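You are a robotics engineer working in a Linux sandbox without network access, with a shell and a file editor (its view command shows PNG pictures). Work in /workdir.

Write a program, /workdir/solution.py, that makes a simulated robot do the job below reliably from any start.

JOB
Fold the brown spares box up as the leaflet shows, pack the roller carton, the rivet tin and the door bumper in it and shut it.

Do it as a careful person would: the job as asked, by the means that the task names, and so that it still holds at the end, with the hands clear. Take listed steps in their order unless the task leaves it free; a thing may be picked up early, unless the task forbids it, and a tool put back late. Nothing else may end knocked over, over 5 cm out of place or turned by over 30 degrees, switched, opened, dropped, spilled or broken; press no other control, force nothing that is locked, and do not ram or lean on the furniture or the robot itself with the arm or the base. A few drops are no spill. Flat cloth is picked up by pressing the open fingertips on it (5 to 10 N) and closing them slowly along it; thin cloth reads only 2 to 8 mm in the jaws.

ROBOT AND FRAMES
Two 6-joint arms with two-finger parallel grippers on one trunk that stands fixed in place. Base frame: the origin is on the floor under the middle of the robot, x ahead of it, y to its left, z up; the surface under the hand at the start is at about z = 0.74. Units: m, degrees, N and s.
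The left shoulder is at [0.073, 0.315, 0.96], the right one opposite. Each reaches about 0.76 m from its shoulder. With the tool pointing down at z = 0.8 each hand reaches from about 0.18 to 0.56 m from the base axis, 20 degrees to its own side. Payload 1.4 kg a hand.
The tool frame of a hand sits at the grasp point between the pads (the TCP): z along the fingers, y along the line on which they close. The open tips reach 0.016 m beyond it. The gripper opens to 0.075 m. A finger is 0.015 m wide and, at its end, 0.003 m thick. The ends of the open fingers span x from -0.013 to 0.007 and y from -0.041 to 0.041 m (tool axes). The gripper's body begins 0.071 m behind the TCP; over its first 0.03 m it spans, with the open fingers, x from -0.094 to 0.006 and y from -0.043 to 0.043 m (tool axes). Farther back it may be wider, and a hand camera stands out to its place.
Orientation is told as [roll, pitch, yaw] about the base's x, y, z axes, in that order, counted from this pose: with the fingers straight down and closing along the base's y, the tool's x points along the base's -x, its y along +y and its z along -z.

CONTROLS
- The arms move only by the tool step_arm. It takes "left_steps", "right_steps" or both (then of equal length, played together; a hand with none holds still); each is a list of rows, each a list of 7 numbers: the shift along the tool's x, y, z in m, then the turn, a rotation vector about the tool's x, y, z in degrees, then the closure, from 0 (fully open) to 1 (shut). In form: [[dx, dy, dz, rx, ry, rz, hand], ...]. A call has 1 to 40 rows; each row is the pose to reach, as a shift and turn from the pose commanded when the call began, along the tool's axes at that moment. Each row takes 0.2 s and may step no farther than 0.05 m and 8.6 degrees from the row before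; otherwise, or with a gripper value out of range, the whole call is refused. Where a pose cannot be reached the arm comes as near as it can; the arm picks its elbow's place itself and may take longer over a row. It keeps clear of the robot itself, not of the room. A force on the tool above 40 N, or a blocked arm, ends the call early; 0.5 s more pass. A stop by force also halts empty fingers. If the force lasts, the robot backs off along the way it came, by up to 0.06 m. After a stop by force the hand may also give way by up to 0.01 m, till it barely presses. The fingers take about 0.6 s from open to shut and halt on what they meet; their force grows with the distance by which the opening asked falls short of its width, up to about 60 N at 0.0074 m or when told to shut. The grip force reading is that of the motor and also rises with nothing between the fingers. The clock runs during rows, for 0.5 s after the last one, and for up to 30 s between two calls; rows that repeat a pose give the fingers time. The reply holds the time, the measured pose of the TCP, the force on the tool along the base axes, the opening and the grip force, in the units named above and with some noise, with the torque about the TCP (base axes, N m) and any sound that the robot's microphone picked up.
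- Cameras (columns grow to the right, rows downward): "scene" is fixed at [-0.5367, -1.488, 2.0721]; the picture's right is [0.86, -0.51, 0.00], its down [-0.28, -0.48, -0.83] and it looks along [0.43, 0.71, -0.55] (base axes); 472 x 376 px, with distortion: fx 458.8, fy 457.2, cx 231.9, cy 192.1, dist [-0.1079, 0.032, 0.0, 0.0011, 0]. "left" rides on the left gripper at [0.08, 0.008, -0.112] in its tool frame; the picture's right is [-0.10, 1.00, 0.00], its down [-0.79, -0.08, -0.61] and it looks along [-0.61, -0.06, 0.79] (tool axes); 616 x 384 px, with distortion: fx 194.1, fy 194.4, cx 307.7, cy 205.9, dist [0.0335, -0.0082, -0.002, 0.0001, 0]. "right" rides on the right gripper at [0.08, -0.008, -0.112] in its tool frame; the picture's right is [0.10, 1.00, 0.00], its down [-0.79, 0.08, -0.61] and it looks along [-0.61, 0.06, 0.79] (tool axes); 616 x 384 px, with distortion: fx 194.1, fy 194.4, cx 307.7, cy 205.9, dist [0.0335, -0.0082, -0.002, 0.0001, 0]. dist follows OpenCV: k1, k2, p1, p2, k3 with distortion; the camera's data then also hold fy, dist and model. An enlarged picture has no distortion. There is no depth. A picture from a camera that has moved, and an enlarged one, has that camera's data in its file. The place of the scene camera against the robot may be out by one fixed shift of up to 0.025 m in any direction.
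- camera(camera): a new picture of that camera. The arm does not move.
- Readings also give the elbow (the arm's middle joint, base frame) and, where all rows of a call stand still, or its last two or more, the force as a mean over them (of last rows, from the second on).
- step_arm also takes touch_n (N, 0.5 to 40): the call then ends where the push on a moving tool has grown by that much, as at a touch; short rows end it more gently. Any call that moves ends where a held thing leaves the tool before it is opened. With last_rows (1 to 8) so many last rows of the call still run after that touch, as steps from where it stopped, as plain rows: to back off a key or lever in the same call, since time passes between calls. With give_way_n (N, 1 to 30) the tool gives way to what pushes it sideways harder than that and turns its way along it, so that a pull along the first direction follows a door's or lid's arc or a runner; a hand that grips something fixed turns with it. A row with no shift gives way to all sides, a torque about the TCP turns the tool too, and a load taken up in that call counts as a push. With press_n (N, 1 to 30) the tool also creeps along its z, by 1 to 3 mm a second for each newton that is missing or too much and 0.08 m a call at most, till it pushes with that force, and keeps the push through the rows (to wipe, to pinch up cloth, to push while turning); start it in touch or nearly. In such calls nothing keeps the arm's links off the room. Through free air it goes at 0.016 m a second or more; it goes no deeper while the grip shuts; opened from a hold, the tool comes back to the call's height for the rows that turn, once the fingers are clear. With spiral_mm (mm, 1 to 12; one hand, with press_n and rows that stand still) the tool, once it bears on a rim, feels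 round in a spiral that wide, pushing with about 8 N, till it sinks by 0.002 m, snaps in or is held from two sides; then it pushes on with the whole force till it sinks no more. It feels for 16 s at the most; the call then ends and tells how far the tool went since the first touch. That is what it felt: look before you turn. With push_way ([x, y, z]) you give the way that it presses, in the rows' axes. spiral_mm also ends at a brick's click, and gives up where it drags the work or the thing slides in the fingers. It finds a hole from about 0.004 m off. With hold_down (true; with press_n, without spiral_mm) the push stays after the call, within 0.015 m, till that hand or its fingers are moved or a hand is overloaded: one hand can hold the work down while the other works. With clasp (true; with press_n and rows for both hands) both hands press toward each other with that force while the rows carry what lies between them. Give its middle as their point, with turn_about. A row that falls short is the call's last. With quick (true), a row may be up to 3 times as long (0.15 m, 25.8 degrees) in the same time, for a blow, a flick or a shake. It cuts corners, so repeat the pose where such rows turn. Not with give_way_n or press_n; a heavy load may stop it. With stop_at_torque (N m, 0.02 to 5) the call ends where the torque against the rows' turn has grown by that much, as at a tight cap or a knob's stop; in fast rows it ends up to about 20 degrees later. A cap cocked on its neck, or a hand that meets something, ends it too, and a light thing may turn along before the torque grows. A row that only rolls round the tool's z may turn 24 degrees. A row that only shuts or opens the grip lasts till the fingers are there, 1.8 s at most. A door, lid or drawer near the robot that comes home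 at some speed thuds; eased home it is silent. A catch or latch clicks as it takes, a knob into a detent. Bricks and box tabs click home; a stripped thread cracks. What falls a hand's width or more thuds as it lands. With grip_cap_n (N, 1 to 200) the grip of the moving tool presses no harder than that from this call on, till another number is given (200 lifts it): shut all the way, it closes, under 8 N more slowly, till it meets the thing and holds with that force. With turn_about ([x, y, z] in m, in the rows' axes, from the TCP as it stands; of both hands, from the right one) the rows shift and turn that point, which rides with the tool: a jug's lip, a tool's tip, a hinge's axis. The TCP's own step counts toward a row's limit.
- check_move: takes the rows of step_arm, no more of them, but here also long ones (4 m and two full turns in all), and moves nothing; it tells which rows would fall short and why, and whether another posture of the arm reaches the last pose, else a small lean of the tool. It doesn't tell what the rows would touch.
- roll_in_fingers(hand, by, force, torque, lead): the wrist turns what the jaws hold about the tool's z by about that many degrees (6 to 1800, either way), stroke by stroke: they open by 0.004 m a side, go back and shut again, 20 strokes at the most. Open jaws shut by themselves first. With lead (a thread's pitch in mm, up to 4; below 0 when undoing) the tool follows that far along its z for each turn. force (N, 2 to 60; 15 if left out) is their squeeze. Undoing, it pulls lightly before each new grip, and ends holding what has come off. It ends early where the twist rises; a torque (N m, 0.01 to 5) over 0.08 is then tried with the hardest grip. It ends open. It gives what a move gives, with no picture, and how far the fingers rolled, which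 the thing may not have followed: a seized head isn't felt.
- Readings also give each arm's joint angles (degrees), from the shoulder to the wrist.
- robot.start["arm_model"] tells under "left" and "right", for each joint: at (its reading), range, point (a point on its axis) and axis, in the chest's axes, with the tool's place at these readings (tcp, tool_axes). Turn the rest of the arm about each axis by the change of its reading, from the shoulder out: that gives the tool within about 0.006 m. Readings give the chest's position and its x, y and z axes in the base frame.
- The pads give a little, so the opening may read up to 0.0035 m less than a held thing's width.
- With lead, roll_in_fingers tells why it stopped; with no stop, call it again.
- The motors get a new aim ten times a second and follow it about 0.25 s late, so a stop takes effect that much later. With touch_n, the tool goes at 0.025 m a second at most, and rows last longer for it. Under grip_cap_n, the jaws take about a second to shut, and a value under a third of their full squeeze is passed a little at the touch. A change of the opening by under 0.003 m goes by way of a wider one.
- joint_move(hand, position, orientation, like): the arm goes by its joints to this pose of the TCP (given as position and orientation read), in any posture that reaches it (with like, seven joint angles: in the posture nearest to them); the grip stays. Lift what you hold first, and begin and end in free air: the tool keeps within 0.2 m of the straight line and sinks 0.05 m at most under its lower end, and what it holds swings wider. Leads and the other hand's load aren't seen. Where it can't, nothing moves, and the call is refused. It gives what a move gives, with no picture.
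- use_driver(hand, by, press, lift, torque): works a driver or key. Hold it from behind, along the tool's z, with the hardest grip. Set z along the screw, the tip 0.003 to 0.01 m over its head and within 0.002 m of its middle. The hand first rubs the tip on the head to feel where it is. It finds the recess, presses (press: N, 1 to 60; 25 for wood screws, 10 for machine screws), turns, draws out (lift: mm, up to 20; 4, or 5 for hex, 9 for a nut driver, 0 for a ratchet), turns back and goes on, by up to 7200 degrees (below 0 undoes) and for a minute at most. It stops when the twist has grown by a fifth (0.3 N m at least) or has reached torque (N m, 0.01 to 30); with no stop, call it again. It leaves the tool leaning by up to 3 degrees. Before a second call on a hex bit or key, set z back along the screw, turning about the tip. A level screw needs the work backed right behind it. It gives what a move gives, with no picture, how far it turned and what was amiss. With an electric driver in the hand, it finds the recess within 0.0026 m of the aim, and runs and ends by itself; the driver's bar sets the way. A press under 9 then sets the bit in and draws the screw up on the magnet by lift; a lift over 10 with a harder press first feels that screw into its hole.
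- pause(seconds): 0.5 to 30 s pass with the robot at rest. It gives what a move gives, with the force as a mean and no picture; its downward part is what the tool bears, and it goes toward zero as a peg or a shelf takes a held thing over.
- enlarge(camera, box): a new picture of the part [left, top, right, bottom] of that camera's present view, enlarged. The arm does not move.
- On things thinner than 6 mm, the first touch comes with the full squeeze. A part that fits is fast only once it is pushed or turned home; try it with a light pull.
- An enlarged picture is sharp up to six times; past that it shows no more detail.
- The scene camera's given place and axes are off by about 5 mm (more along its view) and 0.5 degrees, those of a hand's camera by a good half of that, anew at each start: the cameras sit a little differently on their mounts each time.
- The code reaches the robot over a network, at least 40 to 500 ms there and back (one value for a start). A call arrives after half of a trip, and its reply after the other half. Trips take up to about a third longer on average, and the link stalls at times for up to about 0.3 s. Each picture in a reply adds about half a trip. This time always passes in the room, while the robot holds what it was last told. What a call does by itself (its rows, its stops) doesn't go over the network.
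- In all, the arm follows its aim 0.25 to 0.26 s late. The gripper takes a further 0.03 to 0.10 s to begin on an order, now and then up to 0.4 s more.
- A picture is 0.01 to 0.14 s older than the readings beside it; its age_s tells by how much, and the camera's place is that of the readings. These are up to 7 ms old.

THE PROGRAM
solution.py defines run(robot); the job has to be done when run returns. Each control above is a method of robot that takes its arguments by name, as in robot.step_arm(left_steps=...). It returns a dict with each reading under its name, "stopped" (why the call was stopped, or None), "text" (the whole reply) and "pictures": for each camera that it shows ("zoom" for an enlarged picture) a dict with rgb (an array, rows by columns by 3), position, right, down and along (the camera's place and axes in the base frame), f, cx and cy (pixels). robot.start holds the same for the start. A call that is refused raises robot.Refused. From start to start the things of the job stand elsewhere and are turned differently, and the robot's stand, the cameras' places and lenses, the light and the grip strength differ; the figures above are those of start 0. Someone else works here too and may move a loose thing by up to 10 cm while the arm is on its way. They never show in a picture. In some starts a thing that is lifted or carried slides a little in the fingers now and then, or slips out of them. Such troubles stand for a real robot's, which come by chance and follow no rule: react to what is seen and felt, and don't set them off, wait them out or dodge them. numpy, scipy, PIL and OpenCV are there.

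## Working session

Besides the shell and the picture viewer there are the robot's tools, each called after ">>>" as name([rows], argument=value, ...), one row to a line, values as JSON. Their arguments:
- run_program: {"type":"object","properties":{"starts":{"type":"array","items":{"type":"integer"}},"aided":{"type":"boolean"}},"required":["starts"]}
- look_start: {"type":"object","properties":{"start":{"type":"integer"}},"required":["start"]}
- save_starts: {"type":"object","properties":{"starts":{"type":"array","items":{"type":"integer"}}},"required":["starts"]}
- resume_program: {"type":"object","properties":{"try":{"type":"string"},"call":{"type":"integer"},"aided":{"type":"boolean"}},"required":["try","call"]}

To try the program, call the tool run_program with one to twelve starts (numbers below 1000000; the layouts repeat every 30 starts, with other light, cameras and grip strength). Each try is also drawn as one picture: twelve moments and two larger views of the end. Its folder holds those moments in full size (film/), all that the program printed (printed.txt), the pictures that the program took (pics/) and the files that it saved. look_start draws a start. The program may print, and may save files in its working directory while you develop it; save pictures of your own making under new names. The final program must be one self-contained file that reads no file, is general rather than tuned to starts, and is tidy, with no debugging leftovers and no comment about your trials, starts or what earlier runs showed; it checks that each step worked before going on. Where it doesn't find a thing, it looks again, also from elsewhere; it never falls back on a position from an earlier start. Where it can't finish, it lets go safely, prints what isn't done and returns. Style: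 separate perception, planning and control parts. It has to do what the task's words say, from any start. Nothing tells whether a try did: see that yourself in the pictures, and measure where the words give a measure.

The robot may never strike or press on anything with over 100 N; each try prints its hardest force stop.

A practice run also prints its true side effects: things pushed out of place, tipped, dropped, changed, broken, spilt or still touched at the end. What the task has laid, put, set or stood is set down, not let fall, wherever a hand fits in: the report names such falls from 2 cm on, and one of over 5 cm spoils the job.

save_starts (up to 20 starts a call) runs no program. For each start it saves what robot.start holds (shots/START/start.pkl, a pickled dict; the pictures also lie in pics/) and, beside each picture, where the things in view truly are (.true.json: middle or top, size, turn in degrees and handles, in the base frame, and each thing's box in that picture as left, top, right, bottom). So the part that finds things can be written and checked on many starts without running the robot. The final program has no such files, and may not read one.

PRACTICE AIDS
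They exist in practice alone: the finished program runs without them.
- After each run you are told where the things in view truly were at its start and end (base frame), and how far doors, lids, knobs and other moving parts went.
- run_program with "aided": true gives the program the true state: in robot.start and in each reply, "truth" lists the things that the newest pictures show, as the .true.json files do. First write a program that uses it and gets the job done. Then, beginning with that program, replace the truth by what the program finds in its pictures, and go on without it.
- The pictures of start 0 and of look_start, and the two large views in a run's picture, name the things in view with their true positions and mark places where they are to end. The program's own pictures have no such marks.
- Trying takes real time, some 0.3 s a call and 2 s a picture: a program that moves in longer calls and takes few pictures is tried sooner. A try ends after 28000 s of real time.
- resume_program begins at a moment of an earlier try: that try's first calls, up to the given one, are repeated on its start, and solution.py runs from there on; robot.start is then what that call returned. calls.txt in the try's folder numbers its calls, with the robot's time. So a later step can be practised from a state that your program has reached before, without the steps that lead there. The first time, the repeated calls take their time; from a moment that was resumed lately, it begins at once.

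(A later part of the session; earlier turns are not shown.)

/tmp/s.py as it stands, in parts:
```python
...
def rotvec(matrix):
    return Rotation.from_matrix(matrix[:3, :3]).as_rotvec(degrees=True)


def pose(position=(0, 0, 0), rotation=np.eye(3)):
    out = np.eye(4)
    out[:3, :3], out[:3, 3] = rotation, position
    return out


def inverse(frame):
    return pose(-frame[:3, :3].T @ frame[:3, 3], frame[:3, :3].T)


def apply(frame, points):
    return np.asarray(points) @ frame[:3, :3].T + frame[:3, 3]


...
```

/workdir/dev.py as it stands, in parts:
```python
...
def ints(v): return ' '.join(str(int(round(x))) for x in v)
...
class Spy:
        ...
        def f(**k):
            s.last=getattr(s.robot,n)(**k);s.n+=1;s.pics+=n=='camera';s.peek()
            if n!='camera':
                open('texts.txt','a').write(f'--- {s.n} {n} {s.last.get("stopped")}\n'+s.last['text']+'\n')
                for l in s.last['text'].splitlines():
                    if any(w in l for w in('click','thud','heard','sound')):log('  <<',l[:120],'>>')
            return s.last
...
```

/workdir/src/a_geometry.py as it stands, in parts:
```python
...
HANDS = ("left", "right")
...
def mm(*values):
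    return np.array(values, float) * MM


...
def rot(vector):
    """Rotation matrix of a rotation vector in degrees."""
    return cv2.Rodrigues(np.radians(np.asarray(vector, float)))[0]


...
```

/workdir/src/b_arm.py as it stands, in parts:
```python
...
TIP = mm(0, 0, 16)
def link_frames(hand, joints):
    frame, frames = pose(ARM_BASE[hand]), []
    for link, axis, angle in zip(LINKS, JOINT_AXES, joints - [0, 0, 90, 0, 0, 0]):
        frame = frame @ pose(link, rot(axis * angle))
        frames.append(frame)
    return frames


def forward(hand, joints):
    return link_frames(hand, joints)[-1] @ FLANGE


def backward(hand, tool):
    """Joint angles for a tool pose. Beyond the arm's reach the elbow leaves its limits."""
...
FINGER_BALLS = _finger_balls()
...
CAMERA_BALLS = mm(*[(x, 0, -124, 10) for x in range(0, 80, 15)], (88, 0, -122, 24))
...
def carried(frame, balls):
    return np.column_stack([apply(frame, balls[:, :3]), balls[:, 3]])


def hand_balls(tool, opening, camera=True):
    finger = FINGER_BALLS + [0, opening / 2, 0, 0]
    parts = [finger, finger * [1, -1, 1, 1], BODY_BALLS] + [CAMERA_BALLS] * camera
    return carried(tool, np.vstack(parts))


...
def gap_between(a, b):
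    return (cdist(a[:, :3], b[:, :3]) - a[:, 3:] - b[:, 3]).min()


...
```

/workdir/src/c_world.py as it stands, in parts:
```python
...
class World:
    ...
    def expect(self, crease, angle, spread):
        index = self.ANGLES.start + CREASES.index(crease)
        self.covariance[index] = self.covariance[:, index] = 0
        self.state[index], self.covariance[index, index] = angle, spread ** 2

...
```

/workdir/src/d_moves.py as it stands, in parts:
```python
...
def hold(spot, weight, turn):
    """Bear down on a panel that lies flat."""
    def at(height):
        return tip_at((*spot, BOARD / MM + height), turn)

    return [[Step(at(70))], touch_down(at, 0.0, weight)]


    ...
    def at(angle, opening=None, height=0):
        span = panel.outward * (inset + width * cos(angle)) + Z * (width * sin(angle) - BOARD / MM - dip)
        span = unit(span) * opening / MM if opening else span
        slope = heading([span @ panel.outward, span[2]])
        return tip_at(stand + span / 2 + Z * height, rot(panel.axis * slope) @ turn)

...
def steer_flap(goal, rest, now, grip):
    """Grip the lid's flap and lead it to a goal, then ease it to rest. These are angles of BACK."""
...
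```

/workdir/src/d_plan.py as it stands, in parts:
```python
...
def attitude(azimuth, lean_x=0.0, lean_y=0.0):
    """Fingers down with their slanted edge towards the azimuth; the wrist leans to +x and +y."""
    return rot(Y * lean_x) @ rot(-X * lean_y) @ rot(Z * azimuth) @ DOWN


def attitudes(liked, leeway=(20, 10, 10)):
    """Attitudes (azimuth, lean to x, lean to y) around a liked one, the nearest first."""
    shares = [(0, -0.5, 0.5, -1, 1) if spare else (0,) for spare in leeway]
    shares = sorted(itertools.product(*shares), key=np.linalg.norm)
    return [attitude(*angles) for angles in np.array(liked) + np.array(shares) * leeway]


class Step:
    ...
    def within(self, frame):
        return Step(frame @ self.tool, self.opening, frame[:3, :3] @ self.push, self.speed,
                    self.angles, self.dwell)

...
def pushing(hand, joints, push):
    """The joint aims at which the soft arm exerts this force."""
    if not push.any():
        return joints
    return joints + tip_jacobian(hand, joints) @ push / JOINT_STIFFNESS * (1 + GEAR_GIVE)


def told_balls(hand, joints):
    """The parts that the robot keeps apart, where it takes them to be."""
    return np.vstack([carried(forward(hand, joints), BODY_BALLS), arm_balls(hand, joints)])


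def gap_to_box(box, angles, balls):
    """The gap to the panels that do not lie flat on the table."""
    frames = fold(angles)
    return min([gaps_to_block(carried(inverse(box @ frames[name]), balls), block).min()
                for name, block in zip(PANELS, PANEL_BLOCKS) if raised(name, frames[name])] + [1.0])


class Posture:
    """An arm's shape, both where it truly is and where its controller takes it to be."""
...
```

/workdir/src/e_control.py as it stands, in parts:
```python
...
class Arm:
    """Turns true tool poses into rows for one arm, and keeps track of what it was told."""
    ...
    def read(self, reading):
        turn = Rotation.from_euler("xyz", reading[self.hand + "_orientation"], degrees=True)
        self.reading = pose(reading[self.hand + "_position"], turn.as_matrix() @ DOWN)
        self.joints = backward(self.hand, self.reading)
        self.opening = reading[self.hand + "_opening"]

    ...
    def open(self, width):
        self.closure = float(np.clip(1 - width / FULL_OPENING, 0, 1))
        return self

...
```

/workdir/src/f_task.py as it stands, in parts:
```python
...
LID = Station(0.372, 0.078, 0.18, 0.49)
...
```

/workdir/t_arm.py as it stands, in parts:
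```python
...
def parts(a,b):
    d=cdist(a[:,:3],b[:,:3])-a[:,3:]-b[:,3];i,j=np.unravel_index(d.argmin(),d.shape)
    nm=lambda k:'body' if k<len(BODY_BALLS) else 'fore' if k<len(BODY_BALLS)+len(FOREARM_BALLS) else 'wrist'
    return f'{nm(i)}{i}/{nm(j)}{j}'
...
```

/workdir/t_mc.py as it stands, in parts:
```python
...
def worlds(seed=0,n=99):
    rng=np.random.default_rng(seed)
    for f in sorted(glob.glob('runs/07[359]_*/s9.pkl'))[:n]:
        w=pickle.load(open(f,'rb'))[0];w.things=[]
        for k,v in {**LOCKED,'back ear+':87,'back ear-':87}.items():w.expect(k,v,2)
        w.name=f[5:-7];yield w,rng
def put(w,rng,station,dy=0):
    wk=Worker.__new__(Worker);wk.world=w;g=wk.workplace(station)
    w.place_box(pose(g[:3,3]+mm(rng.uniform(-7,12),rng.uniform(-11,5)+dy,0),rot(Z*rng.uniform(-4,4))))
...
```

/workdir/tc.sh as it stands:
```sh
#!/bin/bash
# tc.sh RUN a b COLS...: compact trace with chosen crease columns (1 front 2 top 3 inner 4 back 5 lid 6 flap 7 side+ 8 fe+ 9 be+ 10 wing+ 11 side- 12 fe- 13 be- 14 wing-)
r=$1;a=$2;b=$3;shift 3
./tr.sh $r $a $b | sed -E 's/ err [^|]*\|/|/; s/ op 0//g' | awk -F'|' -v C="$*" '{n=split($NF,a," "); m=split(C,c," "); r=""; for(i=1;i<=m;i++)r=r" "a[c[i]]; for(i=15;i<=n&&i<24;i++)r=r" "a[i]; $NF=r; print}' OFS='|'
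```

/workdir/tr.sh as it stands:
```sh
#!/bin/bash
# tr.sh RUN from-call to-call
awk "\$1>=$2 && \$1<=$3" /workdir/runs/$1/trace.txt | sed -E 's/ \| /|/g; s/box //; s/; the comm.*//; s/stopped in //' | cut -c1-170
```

```bash
cd /workdir && cat > t_rec.py <<'EOF'
from t_arm import *
import json
def tool_of(run,n,hand):
    def cam(f):
        j=json.load(open(f));return pose(j['position'],np.array([j['right'],j['down'],j['along']]).T)
    return cam(f'runs/{run}/pics/{n:03d}_{hand}.json')
print(open('runs/080_start118/pics/258_left.json').read())
for r in('080_start118','080_start108'):
    print(r,[f[:-5] for f in sorted(os.listdir(f'runs/{r}/pics')) if f.endswith('json') and 235<int(f[:3])<285])
EOF
python t_rec.py; sed -n 1,80p dry.py
```

```text
{"position": [0.2637, 0.2753, 0.8759], "right": [0.005, 0.7129, -0.7013], "down": [0.8151, 0.4034, 0.4159], "along": [0.5793, -0.5737, -0.579], "f": 194.1, "cx": 307.7, "cy": 205.9, "fy": 194.4, "dist": [0.0335, -0.0082, -0.002, 0.0001, 0], "model": "radial", "age_s": 0.032}
080_start118 ['236_right', '237_left', '243_left', '244_right', '246_right', '247_left', '253_left', '254_right', '258_left', '259_right', '272_left', '273_right', '278_left', '279_right', '284_left']
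080_start108 ['237_right', '238_left', '242_left', '243_right', '249_right', '250_left', '252_left', '253_right', '259_right', '260_left', '264_right', '265_left', '278_right', '279_left', '283_right', '284_left']
"""kinematic dry run with ideal perception: python dry.py starts..."""
from dev import *
import json,collections
RIGHT=[-463,-515,-660,-460,-560,-560,-510,-560,-660,-560,-460,-660,-615,-560,-565,-460,-612,-660,-560,-610,-560,-560,-505,-660,-512,-660,-612,-562,-665,-555]
SPAN=[238,248,157,178,326,230,247,217,300,322,292,230,228,233,227,202,212,222,227,299,265,225,230,353,222,230,234,263,267,233]
NEAR=[2,2,2,1,2,2,1,2,2,2,0,2,0,1,0,1,1,1,2,0,2,2,2,0,2,2,0,0,0,0]
class Mock:
    class Refused(Exception):pass
    def __init__(s,n):
        s.start=pickle.load(open(f'/workdir/shots/{n}/start.pkl','rb'));s.r=dict(s.start,text='click',stopped=None);s.n=s.rows=s.pics=0;s.what='start';s.worst={};s.count=collections.Counter()
        s.T={h:Arm(h,None,s.start).reading for h in HANDS};s.op={h:.075 for h in HANDS};s.min=0;s.handled=None
        T={}
        for c in ['scene','right','left']:
            for t in json.load(open(f'/workdir/shots/{n}/pics/000_{c}.true.json'))['things']: T[t['name']]=t
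        s.B,_=true_state(list(T.values()));s.things={k:pose([*t['centre'][:2],.74],rot(Z*t['yaw'])) for k,t in T.items() if 'yaw' in t and 'centre' in t}
        if n==18:F=np.diag([1,-1,1,1.]);s.B=pose([s.B[0,3],-s.B[1,3],.74],rot(Z*23));s.things={k:F@t@F for k,t in s.things.items()}
        elif s.B[0,0]<0:s.B=s.B@pose(rotation=rot(Z*180))
    def mark(s,what):s.before=s.what;s.what=what;s.count[what]+=1
    def step_arm(s,**k):
        s.n+=1;base=dict(s.T);hs=[h for h in HANDS if h+'_steps' in k];w=s.rig.world
        for i in range(len(k[hs[0]+'_steps'])):
            s.rows+=1
            for h in hs:
                r=k[h+'_steps'][i];s.T[h]=base[h]@pose(r[:3],rot(r[3:6]));s.op[h]=(1-r[6])*.075
            if i%2:continue
            b={h:told_balls(h,backward(h,s.T[h])) for h in HANDS}
            for key,v in[('arms',gap_between(*b.values()))]+[('plat '+h[0],gaps_to_block(b[h],PLATFORM).min()+.005) for h in hs]+[('joint '+h[0],spare_travel(backward(h,s.T[h]))+.012) for h in hs]:
                if v<s.worst.get((s.what,key),.015):s.worst[s.what,key]=v;'-w' in sys.argv and print(s.n,i,key,round(v*1000),[ints(apply(inverse(w.box)@s.T[h],TIP)*1000) for h in HANDS])
        for h in hs:
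            s.r[h+'_position']=s.T[h][:3,3];s.r[h+'_orientation']=Rotation.from_matrix(s.T[h][:3,:3]@DOWN).as_euler('xyz',degrees=True);s.r[h+'_opening']=max(s.op[h],s.min,.05*s.what.startswith('lifting'))
        return dict(s.r)
    def joint_move(s,**k):return dict(s.r)
    def camera(s,**k):s.pics+=1;return s.start
def dry(n):
    m=Mock(n);w=World(things_to_pack());rig=m.rig=Rig(m,w);rng=np.random.default_rng(n)
    def fit_blank(world,views):
        world.place_box(m.B)
        for h in HANDS:world.state[world.ERRORS[h]]+=rng.normal(0,.8,17)*ERROR_SPREAD
        return True
    def room(world,views):
        r=Room.__new__(Room);r.near=.175+.05*NEAR[n];r.foot=r.near+.36+rng.uniform(-.01,.01);r.far=r.foot+.12;r.right=RIGHT[n]*MM;r.left=r.right+.94;r.span=r.right+SPAN[n]*MM+np.array([0,.44])
        if n==18:r.right,r.left,r.span=-r.left,-r.right,-r.span[::-1]
        return r
    def note(s,views,things):
        for t in things:t.frame=m.things[t.name]
        return []
    carry_=Packer.__dict__.get('_carry0',Packer._carry);Packer._carry0=carry_
    def carry2(s,hand,thing,move):
        g=inverse(thing.frame)@w.box@move[1][-1].tool;m.things[thing.name]=w.box@move[3][-1].tool@inverse(g);m.min=thing.size[1]
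        if '-v' in sys.argv:print('  ',hand,thing.name,ints(thing.frame[:2,3]*1000),'->',ints(m.things[thing.name][:2,3]*1000),'tilt',np.degrees(np.arccos(-g[2,2])).round())
        carry_(s,hand,thing,move);m.min=0
    Packer._carry=carry2;Scout._note_things=note
    f_task.fit_blank=fit_blank;f_task.Room=room;Arm.lag=np.zeros(3);f_task.colour_cast=lambda *a:1;Scout._lid_is_to_the_left=lambda s:False;f_task.fit_box=lambda *a,**k:True;f_task.find_mount=lambda v,t:(t,1);World.observe=lambda *a:1
    slide_=Rig.__dict__.get('slide0',Rig.slide);Rig.slide0=slide_
    def slide2(s,a,b):slide_(s,a,b);w.place_box(pose([*rng.normal(0,.003,2),0])@b);m.what=m.before
    Rig.slide=slide2
    t0=time.time()
    try:
        for name,f in stages(rig)[:int(os.environ.get('N',99))]:
            t=time.time();f()
            if '-v' in sys.argv:print(m.what,'room',round(w.chosen[1]*1000),'cpu',round(time.time()-t),'t',m.rows//5)
        rig.stand_by()
    except Trouble as t:print('  STOPPED',name,t)
    print(n,'cpu',round(time.time()-t0),'s',m.rows//5,'calls',m.n,'pics',m.pics,{k[-16:]:v for k,v in m.count.items() if v>2},{k[0][-10:]+':'+k[1]:round(v*1000) for k,v in m.worst.items()},flush=True)
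if __name__=='__main__':
    for a in sys.argv[1:]:
        if a[0]!='-':dry(int(a))
```

```bash
cd /workdir && cat > t_rec.py <<'EOF'
from t_arm import *
import json
def cam(j):return pose(j['position'],np.array([j['right'],j['down'],j['along']]).T)
st=pickle.load(open('shots/0/start.pkl','rb'))
MOUNT={h:inverse(Arm(h,None,st).reading)@cam(st['pictures'][h]) for h in HANDS}
F=np.diag([1,-1,1,1.])
def told(run,n,hand,flip=False):
    T=cam(json.load(open(f'runs/{run}/pics/{n:03d}_{hand}.json')))@inverse(MOUNT[hand]);T[:3,:3]=Rotation.from_matrix(T[:3,:3]).as_matrix()
    return F@T@F if flip else T
if __name__=='__main__':
  for L,R in[(told('080_start118',258,'left'),told('080_start118',259,'right')),(told('080_start108',264,'right',1),told('080_start108',265,'left',1))]:
    print('L tip',apply(L,TIP)*1000,'z axis',-L[:3,2]*100,'x',L[:3,0]*100);print('R tip',apply(R,TIP)*1000,-R[:3,2]*100)
    for i,a in enumerate(attitudes((0,-5,28))[:30]):
        d=np.linalg.norm(rotvec(a.T@L[:3,:3]))
        if d<9:print('  holder',i,d)
    for grip in itertools.product((12,35),(38,32,45)):
        move=steer_flap((91,13,-5),(43,2,3),dict(back=0,lid=0,flap=11),grip);steps=sum(move,[])
        box=pose(apply(L,TIP)-mm(30,0,73));pred=box@steps[0].tool
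        print(grip,'dR',rotvec(R[:3,:3]@pred[:3,:3].T),'dp',(apply(R,TIP)-apply(pred,TIP))*1000)
        dq=backward('right',R)-backward('right',pred)
        Lq=backward('left',pose(-Z*.07)@L);Lb=told_balls('left',pushing('left',Lq,-13*Z))
        g=[gap_between(Lb,told_balls('right',backward('right',box@s.tool)+dq)) for s in steps];k=int(np.argmin(g))
        print('    gaps',ints(np.array(g[14:24])*1000),k,parts(Lb,told_balls('right',backward('right',box@steps[k].tool)+dq)))
EOF
python t_rec.py
```

```text
L tip [338.9 182.6 782.3] z axis [ 4.2 70.1 71.2] x [-99.5  -3.7   9.5]
R tip [335.5 -36.1 823.6] [-24.  -42.5  87.3]
(12, 38) dR [-35.7  13.6  21.5] dp [ 14.5 119.8  72.1]
    gaps 521 528 531 531 528 521 404 404 522 528 3 body0/body9
(12, 32) dR [-35.6   9.   17.5] dp [ 14.5 119.8  72.1]
    gaps 447 452 454 453 450 442 358 358 444 451 3 body0/body4
(12, 45) dR [-35.8  18.9  26.2] dp [ 14.5 119.8  72.1]
    gaps 607 616 623 625 620 582 529 529 594 622 3 fore47/body31
(35, 38) dR [-35.7  13.6  21.5] dp [ -8.5 119.8  72.1]
    gaps 468 475 478 479 476 470 364 364 471 476 3 body0/body4
(35, 32) dR [-35.6   9.   17.5] dp [ -8.5 119.8  72.1]
    gaps 404 410 412 412 410 403 360 360 405 410 3 body0/body4
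(35, 45) dR [-35.8  18.9  26.2] dp [ -8.5 119.8  72.1]
    gaps 543 552 558 560 560 552 493 493 556 558 3 fore47/body31
L tip [365.7 178.9 778.1] z axis [ 1.3 68.2 73.1] x [-100.    -0.3    2. ]
R tip [352.2 -54.2 817.8] [-17.6 -40.3  89.8]
  holder 28 7.929568333653241
(12, 38) dR [-35.4  19.4  20.8] dp [  4.5 105.5  70.5]
    gaps 462 469 472 471 468 461 356 356 462 468 3 body30/body31
(12, 32) dR [-35.5  14.8  16.8] dp [  4.5 105.5  70.5]
    gaps 396 401 403 402 398 391 337 337 392 399 3 body30/body31
(12, 45) dR [-35.1  24.7  25.5] dp [  4.5 105.5  70.5]
    gaps 539 548 554 556 554 535 480 480 548 553 3 body30/body31
(35, 38) dR [-35.4  19.4  20.8] dp [-18.5 105.5  70.5]
    gaps 418 424 427 427 424 418 326 326 419 424 3 body30/body31
(35, 32) dR [-35.5  14.8  16.8] dp [-18.5 105.5  70.5]
    gaps 361 366 367 366 363 357 360 360 358 363 3 body30/body31
(35, 45) dR [-35.1  24.7  25.5] dp [-18.5 105.5  70.5]
    gaps 484 493 498 500 499 494 447 447 495 497 3 body30/body31
```

```bash
cd /workdir && cat >> t_rec.py <<'EOF'
EOF
python - <<'EOF'
import os
for r in('080_start118','080_start108'):
    cs=[int(l.split()[0]) for l in open(f'/workdir/runs/{r}/calls.txt') if 'camera' in l]
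    fs=[f[:-5] for f in sorted(os.listdir(f'/workdir/runs/{r}/pics')) if f.endswith('json') and f[:3]!='000']
    print(len(cs),len(fs),[(c,f) for c,f in zip(cs,fs) if 258<c<285])
EOF
```

```text
149 149 [(260, '302_left'), (261, '303_right'), (266, '308_left'), (267, '309_right'), (276, '319_left'), (277, '320_right'), (280, '323_left'), (281, '324_right')]
134 134 [(259, '302_left'), (263, '307_right'), (264, '308_left'), (269, '313_right'), (270, '314_left'), (279, '324_right'), (280, '325_left'), (283, '328_right'), (284, '329_left')]
```

```bash
cd /workdir && sed -i "s/118',258/118',308/; s/118',259/118',309/; s/108',264/108',313/; s/108',265/108',314/" t_rec.py && python t_rec.py
```

```text
L tip [368.7  87.  810.8] z axis [-8.3 47.1 87.8] x [-99.7  -3.5  -7.5]
R tip [ 376.9 -264.6  782.8] [-54.  -72.2  43.2]
  holder 0 2.1313694970971104
  holder 1 5.505555383912281
  holder 2 5.363634276208519
  holder 3 6.019926022478866
  holder 4 4.779201356574358
  holder 6 7.908723345974086
  holder 7 7.816973844455106
  holder 8 7.831214962976345
  holder 9 7.034141468395884
  holder 10 6.795102814664174
  holder 17 6.871767897009142
  holder 23 8.695711133207704
  holder 24 8.292598377156386
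(12, 38) dR [-2.9 -1.   6.8] dp [ 26.1 -13.    2.8]
    gaps 221 196 169 137 103 69 35 35 78 122 20 fore34/wrist54
(12, 32) dR [-2.7 -4.2  1.7] dp [ 26.1 -13.    2.8]
    gaps 217 190 162 124 85 46 8 8 58 108 20 fore34/wrist54
(12, 45) dR [-3.2  2.8 12.7] dp [ 26.1 -13.    2.8]
    gaps 252 234 213 186 157 128 99 99 136 173 20 fore33/wrist54
(35, 38) dR [-2.9 -1.   6.8] dp [  3.1 -13.    2.8]
    gaps 233 209 183 151 116 81 46 46 91 136 20 fore34/wrist54
(35, 32) dR [-2.7 -4.2  1.7] dp [  3.1 -13.    2.8]
    gaps 234 208 180 146 109 72 36 36 82 130 20 fore34/wrist54
(35, 45) dR [-3.2  2.8 12.7] dp [  3.1 -13.    2.8]
    gaps 252 234 212 184 155 126 98 98 134 171 20 fore34/wrist54
L tip [399.5 103.7 816.1] z axis [-15.6  48.3  86.2] x [-98.  -18.5  -7.3]
R tip [ 406.3 -238.3  786.4] [-69.1 -62.9  35.8]
  holder 6 4.692426081458268
  holder 15 7.528241403885931
  holder 16 6.110363280808777
  holder 17 2.26553135550053
  holder 23 6.24234026262226
  holder 24 4.61442612641854
(12, 38) dR [ 1.1 -3.1 -4.8] dp [24.8 -3.5  1.1]
    gaps 191 160 128 96 64 23 -18 -18 35 79 20 fore36/wrist54
(12, 32) dR [ 1.1 -6.1 -9.9] dp [24.8 -3.5  1.1]
    gaps 185 150 115 79 43 8 -23 -23 17 62 20 fore48/body4
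(12, 45) dR [1.1 0.4 1.3] dp [24.8 -3.5  1.1]
    gaps 216 191 162 126 89 53 16 16 63 110 20 fore34/wrist54
(35, 38) dR [ 1.1 -3.1 -4.8] dp [ 1.8 -3.5  1.1]
    gaps 207 177 145 113 81 46 8 8 57 97 20 fore38/wrist54
(35, 32) dR [ 1.1 -6.1 -9.9] dp [ 1.8 -3.5  1.1]
    gaps 203 170 136 102 67 33 6 6 42 85 20 fore51/body4
(35, 45) dR [1.1 0.4 1.3] dp [ 1.8 -3.5  1.1]
    gaps 224 199 172 137 100 62 25 25 73 121 20 fore34/wrist54
```

```bash
cd /workdir && cat > t_rec2.py <<'EOF'
from t_rec import *
for L,R,grip in[(told('080_start118',308,'left'),told('080_start118',309,'right'),(35,32)),(told('080_start108',313,'right',1),told('080_start108',314,'left',1),(35,45))]:
  for yaw in(-3,0,3):
    move=steer_flap((91,13,-5),(43,2,3),dict(back=0,lid=0,flap=11),grip);steps=sum(move,[])
    box=pose(apply(L,TIP)-mm(30,0,73),rot(Z*yaw));pred=box@steps[0].tool
    dq=backward('right',R)-backward('right',pred)
    Lq=pushing('left',backward('left',pose(-Z*.07)@L),-13*Z);Lb=told_balls('left',Lq)
    fr=link_frames('left',Lq);up=carried(fr[1],mm(*[(0,0,z,0) for z in range(0,265,20)]))
    for mode in(0,1):
      Rq=backward('right',box@steps[20].tool)+dq if mode==0 else backward('right',pose(apply(R,TIP)-apply(pred,TIP))@box@steps[20].tool)
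      Rb=told_balls('right',Rq)
      print(yaw,mode,'gap',round(gap_between(Lb,Rb)*1000),parts(Lb,Rb),'upper axis',round(gap_between(up,Rb)*1000),'Rq',Rq,'Lq',Lq)
    if yaw==0:
      print(' left frames',[ints(f[:3,3]*1000) for f in fr[1:5]]);print(' right frames',[ints(f[:3,3]*1000) for f in link_frames('right',Rq)[1:5]],'motor',Rb[54]*1000)
      print(' right cam to left',gap_between(carried(forward('right',Rq),CAMERA_BALLS),Lb)*1000,' left cam to right',gap_between(carried(forward('left',Lq),CAMERA_BALLS),Rb)*1000, 'fingers r to left',gap_between(hand_balls(forward('right',Rq),0,False)[:len(FINGER_BALLS)*2],Lb)*1000)
EOF
python t_rec2.py
```

```text
-3 0 gap 24 fore34/wrist54 upper axis 120 Rq [ 56.1  41.9  44.1  86.8 -30.2  43.9] Lq [-20.4  40.7 118.8  12.2 -17.2 -23. ]
-3 1 gap 36 fore36/wrist54 upper axis 144 Rq [ 53.2  41.6  51.1  74.9 -30.9  50.1] Lq [-20.4  40.7 118.8  12.2 -17.2 -23. ]
0 0 gap 36 fore34/wrist54 upper axis 137 Rq [ 54.1  39.1  52.5  77.5 -30.1  42.4] Lq [-20.4  40.7 118.8  12.2 -17.2 -23. ]
0 1 gap 29 fore36/wrist54 upper axis 131 Rq [ 54.8  37.2  58.5  71.1 -30.6  48.5] Lq [-20.4  40.7 118.8  12.2 -17.2 -23. ]
 left frames ['79 293 960', '240 233 1160', '373 183 952', '383 180 878']
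 right frames ['72 -284 960', '164 -153 1170', '308 51 1206', '318 65 1134'] motor [ 355.2  117.8 1149.    34. ]
 right cam to left 98.4641204791551  left cam to right 189.81774521144357 fingers r to left 79.91276853791585
3 0 gap 49 fore36/wrist54 upper axis 154 Rq [ 52.2  36.   60.9  68.4 -29.9  41.2] Lq [-20.4  40.7 118.8  12.2 -17.2 -23. ]
3 1 gap 26 fore34/wrist54 upper axis 121 Rq [ 56.3  33.2  64.9  67.8 -30.3  46.9] Lq [-20.4  40.7 118.8  12.2 -17.2 -23. ]
-3 0 gap 29 fore34/wrist54 upper axis 112 Rq [ 57.7  39.1  50.   74.7 -37.9  46.6] Lq [-15.8  41.4 117.6  11.4 -17.6 -27.6]
-3 1 gap 21 fore36/wrist54 upper axis 122 Rq [ 55.9  42.2  54.   62.6 -41.5  47.1] Lq [-15.8  41.4 117.6  11.4 -17.6 -27.6]
0 0 gap 25 fore34/wrist54 upper axis 118 Rq [ 56.6  38.1  59.1  62.4 -38.6  44.5] Lq [-15.8  41.4 117.6  11.4 -17.6 -27.6]
0 1 gap 19 fore34/wrist54 upper axis 112 Rq [ 57.4  37.6  61.9  58.1 -40.9  45.2] Lq [-15.8  41.4 117.6  11.4 -17.6 -27.6]
 left frames ['79 295 960', '247 247 1158', '386 208 951', '398 205 878']
 right frames ['71 -283 960', '158 -148 1169', '293 64 1188', '309 88 1120'] motor [ 341.9  140.2 1145.2   34. ]
 right cam to left 98.22702811778555  left cam to right 174.51741412584568 fingers r to left 77.41054634393055
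3 0 gap 30 fore36/wrist54 upper axis 131 Rq [ 55.4  36.4  67.9  51.1 -39.   42.6] Lq [-15.8  41.4 117.6  11.4 -17.6 -27.6]
3 1 gap 21 fore34/wrist54 upper axis 104 Rq [ 58.8  33.4  68.8  54.2 -40.3  43.3] Lq [-15.8  41.4 117.6  11.4 -17.6 -27.6]
```

```bash
cd /workdir; cat t_pinch2.py exp.py; python t_pinch2.py side+ 079 | cut -c1-220; python - <<'EOF'
import json
for t in json.load(open('/workdir/shots/0/pics/000_scene.true.json'))['things']:
    if 'flap' in t['name'] or 'left side' in t['name']:print(t)
EOF
```

```text
import glob,re,sys,numpy as np
from scipy.spatial.transform import Rotation as R
out=[]
for d in sorted(sum([glob.glob(f'runs/{r}_*') for r in sys.argv[2:]],[])):
    L=open(d+'/log.txt').read();T=[l for l in open(d+'/trace.txt')];X=open(d+'/texts.txt').read()
    for m in re.finditer(r'# lifting the edge of the (\S+) (\d+)',L):
        if m[1]!=sys.argv[1]:continue
        col={'inner':2,'flap':5,'side+':6,'wing+':9,'side-':10,'wing-':13}[m[1]]
        rows=[l for l in T if int(l.split()[0])>int(m[2])]
        k=next(i for i,l in enumerate(rows) if re.match(r'\d+ [lr] \S+ \S+ (2[6-9]|3\d) op (6[5-9]|7\d) ln \S+ \| box',l))
        rows=rows[k:k+4];ang=[int(l.split('|')[-1].split()[col]) for l in rows]
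        flip=int(d.split('start')[1])%30==18
        h=['left','right'][(' r ' in rows[0])^flip]
        def get(l,key):return np.array(eval(re.search(rf'--- {l.split()[0]} .*?{h}_{key}: (.*?)\n',X,re.S)[1]))
        o=[R.from_euler('xyz',get(l,'orientation'),degrees=True) for l in rows[:3]]
        dv=(o[1]*o[0].inv()).as_rotvec(degrees=True)
        bx=[np.array(l.split('box')[1].split()[:2],int) for l in rows]
        i=int(m[1] in('inner','flap'))
        out.append((dv[1-i],f"{d[5:8]} {d[14:]:>2} x{bx[0][0]} rot {dv[1-i]:5.1f} tq {get(rows[1],'ft_torque')[1-i]:5.2f} dz {(get(rows[1],'position')-get(rows[0],'position'))[2]*1000:.0f} box {(bx[1]-bx[0])[i]:2d} op {get(rows[1],'opening')*1000:.1f} g {get(rows[1],'grip_force'):.0f} -> op {get(rows[2],'opening')*1000:.0f} a{ang[2]}"))
for o in sorted(out):print(o[1])
from dev import *
import e_control
def watch(rig,spy,hand,creases):
    call=Rig._call
    def call2(s,control,**k):
        r=call(s,control,**k)
        if e_control.ROWS_A_CALL<40 and hand+'_steps' in k:
            a=s.arms[hand];keep=a.told;a.told=a.queue[len(k[hand+'_steps'])-1][0]
            T=inverse(spy.gauge@spy.T)@a.tool
            print(spy.n,*[ints(apply(T,TIP+Y*q*a.opening/2)*1000)+' |' for q in(-1,1)],'F',ints(r[hand+'_wrist_force']),'push',a.queue[len(k[hand+'_steps'])-1][2],'A',ints([spy.A[c] for c in creases]),file=open('watch.txt','a'))
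            a.told=keep
        return r
    Rig._call=call2
def wing(rig,folder,spy):
    folder.bring_box(TRAY);folder.pinch_up('wing-')
    watch(rig,spy,'right',['wing-']);begin=folder._begin
    def b(*j):
        m=begin(*j);e_control.ROWS_A_CALL=2;return m
    folder._begin=b
    def ins(*a):raise Enough()
    folder.scout.inspect=ins
    with suppress(Enough):folder.fold_over('wing-')
079 70 x355 rot  -0.4 tq  0.39 dz -32 box  1 op 58.7 g 9 -> op 49 a32
079 70 x357 rot  -0.3 tq  0.42 dz -33 box  3 op 65.1 g 14 -> op 34 a8
079 78 x368 rot  -0.2 tq  0.51 dz -34 box  2 op 67.3 g 15 -> op 28 a0
079 77 x351 rot  -0.2 tq  0.22 dz -31 box  3 op 65.8 g 9 -> op 63 a28
079 62 x376 rot  -0.1 tq  0.38 dz -33 box  1 op 63.7 g 9 -> op 61 a27
079 80 x375 rot  -0.0 tq  0.45 dz -36 box  2 op 67.7 g 9 -> op 48 a8
079 68 x367 rot  -0.0 tq  0.47 dz -30 box  3 op 64.0 g 14 -> op 52 a25
079 65 x373 rot  -0.0 tq  0.03 dz 0 box  0 op 75.0 g 0 -> op 75 a0
079 64 x369 rot   0.0 tq  0.40 dz -33 box  2 op 65.1 g 12 -> op 53 a26
079 89 x353 rot   0.1 tq  0.44 dz -32 box  1 op 66.8 g 16 -> op 39 a1
079 89 x358 rot   0.1 tq  0.58 dz -32 box  2 op 67.9 g 10 -> op 27 a0
079 89 x357 rot   0.1 tq  0.48 dz -32 box  2 op 67.9 g 16 -> op 35 a0
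079 66 x367 rot   0.2 tq  0.57 dz -35 box  2 op 65.6 g 14 -> op 55 a25
079 78 x371 rot   0.2 tq  0.46 dz -34 box  2 op 65.3 g 16 -> op 47 a8
079 89 x360 rot   0.2 tq  0.50 dz -31 box  1 op 66.8 g 14 -> op 31 a0
079 89 x354 rot   0.2 tq  0.64 dz -30 box  1 op 66.8 g 15 -> op 28 a0
079 73 x364 rot   0.3 tq  0.50 dz -35 box  2 op 65.0 g 15 -> op 54 a25
079 89 x359 rot   0.3 tq  0.50 dz -32 box  2 op 68.3 g 10 -> op 30 a0
079 67 x378 rot   0.3 tq  0.60 dz -36 box  2 op 67.9 g 9 -> op 57 a27
{'name': 'brown spares box lid flap', 'centre': [0.479, -0.206, 0.741], 'handles': [[0.482, -0.221, 0.741]], 'moves': 'turns', 'axis': [-0.99, -0.15, 0.0], 'pivot': [0.476, -0.184, 0.741], 'now': 0.0, 'shut_open': [90.0, 0.0], 'box': [269, 220, 299, 239]}
```

```bash
cd /workdir && cat > t_arm2.py <<'EOF'
from t_arm import *
W=[]
for w,rng in worlds(1):
    put(w,rng,LID,-3);w.expect('flap',11,2);W.append(w)
def ev(spot,att,goal):
    G=[];Rm=[];lim=[]
    for w in W:
        mv=hold(spot,13,attitude(*att));Ls=[Posture.at(w,'left',s.within(w.box)) for s in (mv[0][0],mv[1][-1])];L=Ls[1]
        rooms=L.rooms(w.box,None,True);k=min(rooms,key=rooms.get);Rm.append(rooms[k]);lim.append(k)
        g=[]
        for grip in((12,38),(35,32),(35,45)):
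            s=steer_flap(goal,(43,2,3),w.angles,grip)[2][-1];R=Posture.at(w,'right',s.within(w.box))
            g+=[gap_between(L.told,R.told),min(R.rooms(w.box,s.angles,True).values())]
        g.append(gap_to_box(w.box,{**w.angles,**s.angles},L.true));g.append(gap_between(L.true,R.true))
        G.append(g)
    G=np.array(G)*1000
    print(spot,att,goal,'gap min',ints(G[:,0:6:2].min(0)),'med',ints(np.median(G[:,0:6:2],0)),'R room',ints(G[:,1:6:2].min(0)),'L-box',ints([G[:,6].min()]),'true',ints([G[:,7].min()]),'L room',ints([min(Rm)*1000]),max(set(lim),key=lim.count),flush=True)
for a in [((30,0),(0,-5,28),(91,13,-5)),((30,0),(0,-5,28),(90,12,-10)),((30,0),(0,-5,35),(91,13,-5)),((30,0),(25,-5,28),(91,13,-5)),((30,-5),(40,-5,28),(91,13,-5)),((30,8),(0,-5,28),(91,13,-5)),((50,0),(0,-5,28),(91,13,-5)),((30,0),(0,8,28),(91,13,-5)),((30,0),(0,-18,28),(91,13,-5)),((30,0),(25,-5,33),(90,12,-9)),((40,0),(25,0,33),(90,12,-9))]:ev(*a)
EOF
time python t_arm2.py; for s in 62 64 65; do a=$(grep '^## s10' runs/079_start$s/log.txt | cut -d' ' -f4); b=$(grep '^## s11' runs/079_start$s/log.txt | cut -d' ' -f4); ./tc.sh 079_start$s $((b-6)) $b 4 5 6; done
```

```text
(30, 0) (0, -5, 28) (91, 13, -5) gap min 8 25 11 med 25 39 28 R room 17 5 14 L-box 1 true 10 L room 9 box
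(30, 0) (0, -5, 28) (90, 12, -10) gap min 42 60 44 med 59 66 60 R room 17 20 14 L-box 1 true 43 L room 9 box
(30, 0) (0, -5, 35) (91, 13, -5) gap min 20 37 23 med 38 49 41 R room 17 5 14 L-box -4 true 23 L room 4 box
(30, 0) (25, -5, 28) (91, 13, -5) gap min 18 34 21 med 34 48 38 R room 17 5 14 L-box -13 true 20 L room -5 box
(30, -5) (40, -5, 28) (91, 13, -5) gap min 20 36 23 med 36 50 39 R room 17 5 14 L-box -15 true 22 L room -7 box
(30, 8) (0, -5, 28) (91, 13, -5) gap min 13 30 16 med 29 43 33 R room 17 5 14 L-box 1 true 15 L room 9 box
(50, 0) (0, -5, 28) (91, 13, -5) gap min 10 26 13 med 27 37 31 R room 17 5 14 L-box -9 true 10 L room -1 box
(30, 0) (0, 8, 28) (91, 13, -5) gap min 11 25 12 med 31 37 33 R room 17 5 14 L-box -10 true 9 L room -2 box
(30, 0) (0, -18, 28) (91, 13, -5) gap min 16 32 19 med 26 53 30 R room 17 5 14 L-box 1 true 19 L room 9 box
(30, 0) (25, -5, 33) (90, 12, -9) gap min 57 71 59 med 74 82 76 R room 17 20 14 L-box -14 true 58 L room -6 box
(40, 0) (25, 0, 33) (90, 12, -9) gap min 57 70 58 med 76 83 78 R room 17 20 14 L-box -13 true 57 L room -5 box
255 l 30 0 4 ln 23|379 64 -0| 0 0 13
256 r 9 -115 217 op 2 ln -1|379 63 -0| 70 11 7
257 r 10 -146 211 op 2 ln -13|379 63 -0| 69 3 3
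258 r 12 -279 185 op 27 ln -35|379 63 0| 40 3 9
259 l 26 2 82 ln 23|379 62 0| 40 3 9
249 l 27 -1 3 ln 23|376 63 -0| 0 0 13
250 r 7 -115 216 op 2 ln -1|376 63 0| 71 11 7
251 r 8 -146 209 op 2 ln -13|376 63 0| 69 3 3
252 r 11 -278 188 op 27 ln -34|376 63 0| 41 3 9
253 l 26 1 82 ln 23|376 62 0| 40 3 9
259 l 30 0 4 ln 23|374 74 1| 0 0 13
260 r 33 -119 217 op 2 ln -2|374 73 1| 70 11 7
261 r 33 -148 211 op 2 ln -12|374 73 1| 69 3 2
262 r 33 -275 189 op 27 ln -32|374 73 1| 41 3 8
263 l 27 2 85 ln 23|374 73 1| 41 3 8
real	0m15.046s
user	0m14.813s
sys	0m0.136s
```

```bash
cd /workdir && cat src/c_things.py; python - <<'EOF'
import os
r='080_start118'
cs=[int(l.split()[0]) for l in open(f'/workdir/runs/{r}/calls.txt') if 'camera' in l]
fs=[f[:-5] for f in sorted(os.listdir(f'/workdir/runs/{r}/pics')) if f.endswith('json') and f[:3]!='000']
print(fs[-16:])
EOF
```

```text
from c_world import *  # build: drop


class Room:
    """The bounds of the blue table and the place of the leaflet that leans back on it."""

    LEAFLET_LEAN = 20
    CELL = 5 * MM

    def __init__(self, world, views):
        votes, feet = 0, []
        for view in views:
            chart = Chart(view, world.camera(view), (0.1, -0.9), (0.8, 1.6), self.CELL)
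            colour = table_colour(chart.rgb[40:90, 100:240][chart.seen[40:90, 100:240]])
            light, tint = chart.rgb.mean(-1) / colour.mean(), warmth(chart.rgb) - warmth(colour)
            table = chart.seen & (np.abs(tint) < 0.035) & (light > 0.55)
            paper = chart.seen & (tint > 0.06) & (brownness(chart.rgb) < 0.4) & (light > 0.9)
            ends = table[:-6] & table[1:-5] & table[2:-4] & paper[4:-2] & paper[5:-1] & paper[6:]
            votes += np.where(table, 1, -1) * (chart.seen & ((light > 0.55) | (tint > 0.12)))
            feet.append(chart.places[3:-3][ends])
        under_box = (np.abs(apply(inverse(world.box), chart.places) + 65 * MM * Y) < mm(150, 270, 9)).all(-1)
        votes, xs, ys = np.sign(votes) * ~under_box, chart.places[:, 0, 0], chart.places[0, :, 1]
        self.right, self.left = self._run(ys, (votes + under_box > 0)[xs > 0.3].sum(0) > 12)
        votes = votes[:, (ys > self.right) & (ys < self.left)]
        self.near, self.far = self._run(xs, ((votes > 0).sum(1) > 20) & ((votes.sum(1) > 0) | (xs > 0.3)))
        feet = np.vstack(feet)
        feet = feet[(feet[:, 0] > self.near + 0.25) & (feet[:, 0] < self.far - 0.06)]
        feet = feet[(feet[:, 1] > self.right + 0.04) & (feet[:, 1] < self.left - 0.04)]
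        self.foot, self.span = self.far, (self.right, self.left)
        if len(feet) > 20:
            self.foot = np.percentile(feet[:, 0], 20)
            self.span = np.percentile(feet[np.abs(feet[:, 0] - self.foot) < 0.025, 1], [0.5, 99.5])

    @staticmethod
    def _run(places, covered):
        """The ends of the longest stretch of covered places."""
        if not covered.any():
            raise Trouble("the table is not in sight")
        stretch = np.cumsum(~covered)
        longest = places[covered & (stretch == np.bincount(stretch[covered]).argmax())]
        return longest[0], longest[-1]

    def on_table(self, place, margin):
        return (self.near + margin < place[0] < self.far - margin
                and self.right + margin < place[1] < self.left - margin)

    def gaps(self, balls):
        """To the leaflet, the wall and whatever may stand on the neighbouring tables."""
        x, y, height = balls[:, 0], balls[:, 1], balls[:, 2] - TABLE_Z
        leaflet = np.max([(self.foot - x) * cos(self.LEAFLET_LEAN) + height * sin(self.LEAFLET_LEAN),
                          self.span[0] - y, y - self.span[1]], 0)
        neighbours = np.maximum(np.minimum(self.left - y, y - self.right) + 0.05, height - 0.13)
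        return np.min([leaflet, neighbours, self.far - x], 0) - balls[:, 3]


class Thing:
    """Something to pack. Its frame lies under its middle, with x along its longer side."""

    def __init__(self, name, size, slot, coloured, is_round=False):
        self.name, self.size, self.slot = name, mm(*size), mm(*slot, 0) + Z * BOARD
        self.coloured, self.is_round = coloured, is_round
        self.rests = [self.size] if is_round else [self.size, self.size[[0, 2, 1]]]
        self.frame, self.packed = None, False

    def corners(self, frame, size):
        """The corners of its coloured part; of a tin that is the lid."""
        if self.is_round:
            turns = np.arange(0, 360, 20)
            shape = [(cos(turn) / 2, sin(turn) / 2, z) for turn in turns for z in (0.8, 1)]
        else:
            shape = list(itertools.product((-0.5, 0.5), (-0.5, 0.5), (0, 1)))
        return apply(frame, np.array(shape) * size)

    def balls(self, frame):
        radius = min(self.size) / 2
        grid = np.array(list(itertools.product(np.linspace(-1, 1, 4), repeat=2)))
        if self.is_round:
            grid /= np.maximum(np.linalg.norm(grid, axis=1, keepdims=True), 1)
        return carried(frame, np.array([[x, y, z, radius] for x, y in grid * (self.size[:2] / 2 - 0.7 * radius)
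                                        for z in {radius, self.size[2] - radius}]))

    def likelihood(self, frame):
        """A place counts for more the nearer it is to where the thing was last."""
        return 1 if self.frame is None else np.interp(difference(self.frame, frame)[0], (0.03, 0.2), (1, 0.25))

    def in_slot(self, box):
        shift, turn = difference(box @ pose(self.slot), self.frame)
        return shift < 12 * MM and (self.is_round or abs(wrap(turn, 180)) < 20)

    def gaps(self, balls):
        block = np.array([[-0.5, -0.5, 0], [0.5, 0.5, 1]]) * self.size
        return gaps_to_block(carried(inverse(self.frame), balls), block)


def blue_or_label(canvas):
    blue = warmth(canvas.rgb) < -0.2
    beside = cv2.dilate(blue.astype(np.uint8), np.ones((61, 61), np.uint8)) > 0
    return [blue | beside & (np.abs(warmth(canvas.rgb)) < 0.045) & (canvas.light > 1.05)]


def red(canvas):
    return [redness(canvas.rgb) > 0.16]


def black(canvas):
    return [(canvas.light < level) & (np.abs(warmth(canvas.rgb)) < 0.12) for level in (0.45, 0.62)]


def things_to_pack():
    return [Thing("roller carton", (75, 48, 22), (-30, 16), blue_or_label),
            Thing("rivet tin", (46, 46, 20), (46, 18), red, is_round=True),
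            Thing("door bumper", (60, 26, 21), (0, -35), black)]


class Sighting:
    """Where a thing's shape fits a patch of its colour, and how well."""

    def __init__(self, world, canvas, thing, patch, unknown):
        evidence = np.where(patch, 1, np.where(unknown, 0, -1)).astype(np.float32)
        middle = canvas.on_level(np.argwhere(patch).mean(0)[::-1], TABLE_Z + 0.7 * min(thing.size))
        ground = world.ground(middle)

        def frame(x):
            return pose([*x[:2], ground], rot(Z * x[2]))

        def fit(size, yaw):
            score, x = climb(lambda x: canvas.total(evidence, [thing.corners(frame(x), size)]),
                             [*middle[:2], yaw], (6 * MM, 6 * MM, 16), 3)
            return score * (1 if size is thing.rests[0] else 0.86), frame(x), size

        fits = [fit(size, yaw) for size in thing.rests for yaw in range(0, 180, 180 if thing.is_round else 60)]
        _, self.frame, self.size = max(fits, key=lambda result: result[0])
        cover = canvas.cover([thing.corners(self.frame, self.size)]) > 0
        self.area = (cover & patch).sum()
        self.overlap = self.area / (cover & ~unknown | patch).sum()
        inside = canvas.view.shows(apply(canvas.back, thing.corners(self.frame, self.size))).mean()
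        self.shown = inside * self.area / max(cover.sum(), 1)

    @property
    def merit(self):
        return (self.overlap * self.shown) ** 4 * self.area ** 0.5


def sightings(world, canvas, thing):
    """The places on the table at which this view plainly shows the thing."""
    walls = canvas.cover([apply(world.box @ frame, PANEL_CORNERS[name])
                          for name, frame in fold(world.angles).items() if raised(name, frame)])
    unknown = ~canvas.open | (walls > 0)
    contours = []
    for mask in thing.coloured(canvas):
        mask = (mask & canvas.open).astype(np.uint8)
        for tidying in (cv2.MORPH_CLOSE, cv2.MORPH_OPEN):
            mask = cv2.morphologyEx(mask, tidying, np.ones((5, 5), np.uint8))
        contours += cv2.findContours(mask, cv2.RETR_EXTERNAL, cv2.CHAIN_APPROX_NONE)[0]
    for contour in contours:
        middle = canvas.on_level(contour[:, 0].mean(0), TABLE_Z + 0.7 * min(thing.size))
        if cv2.contourArea(contour) < 25 or not world.room.on_table(middle, 0):
            continue
        patch = cv2.drawContours(np.zeros_like(mask), [contour], 0, 1, cv2.FILLED) > 0
        usual = canvas.cover([thing.corners(pose([*middle[:2], TABLE_Z]), thing.rests[0])]).sum()
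        if 0.35 * usual < patch.sum() < 2 * usual:
            sighting = Sighting(world, canvas, thing, patch, unknown)
            if sighting.overlap > 0.68 and sighting.shown > 0.55:
                yield sighting
['417_right', '420_left', '425_left', '426_right', '429_left', '430_right', '433_left', '437_left', '438_right', '441_left', '442_right', '445_left', '450_left', '451_right', '454_left', '455_right']
```

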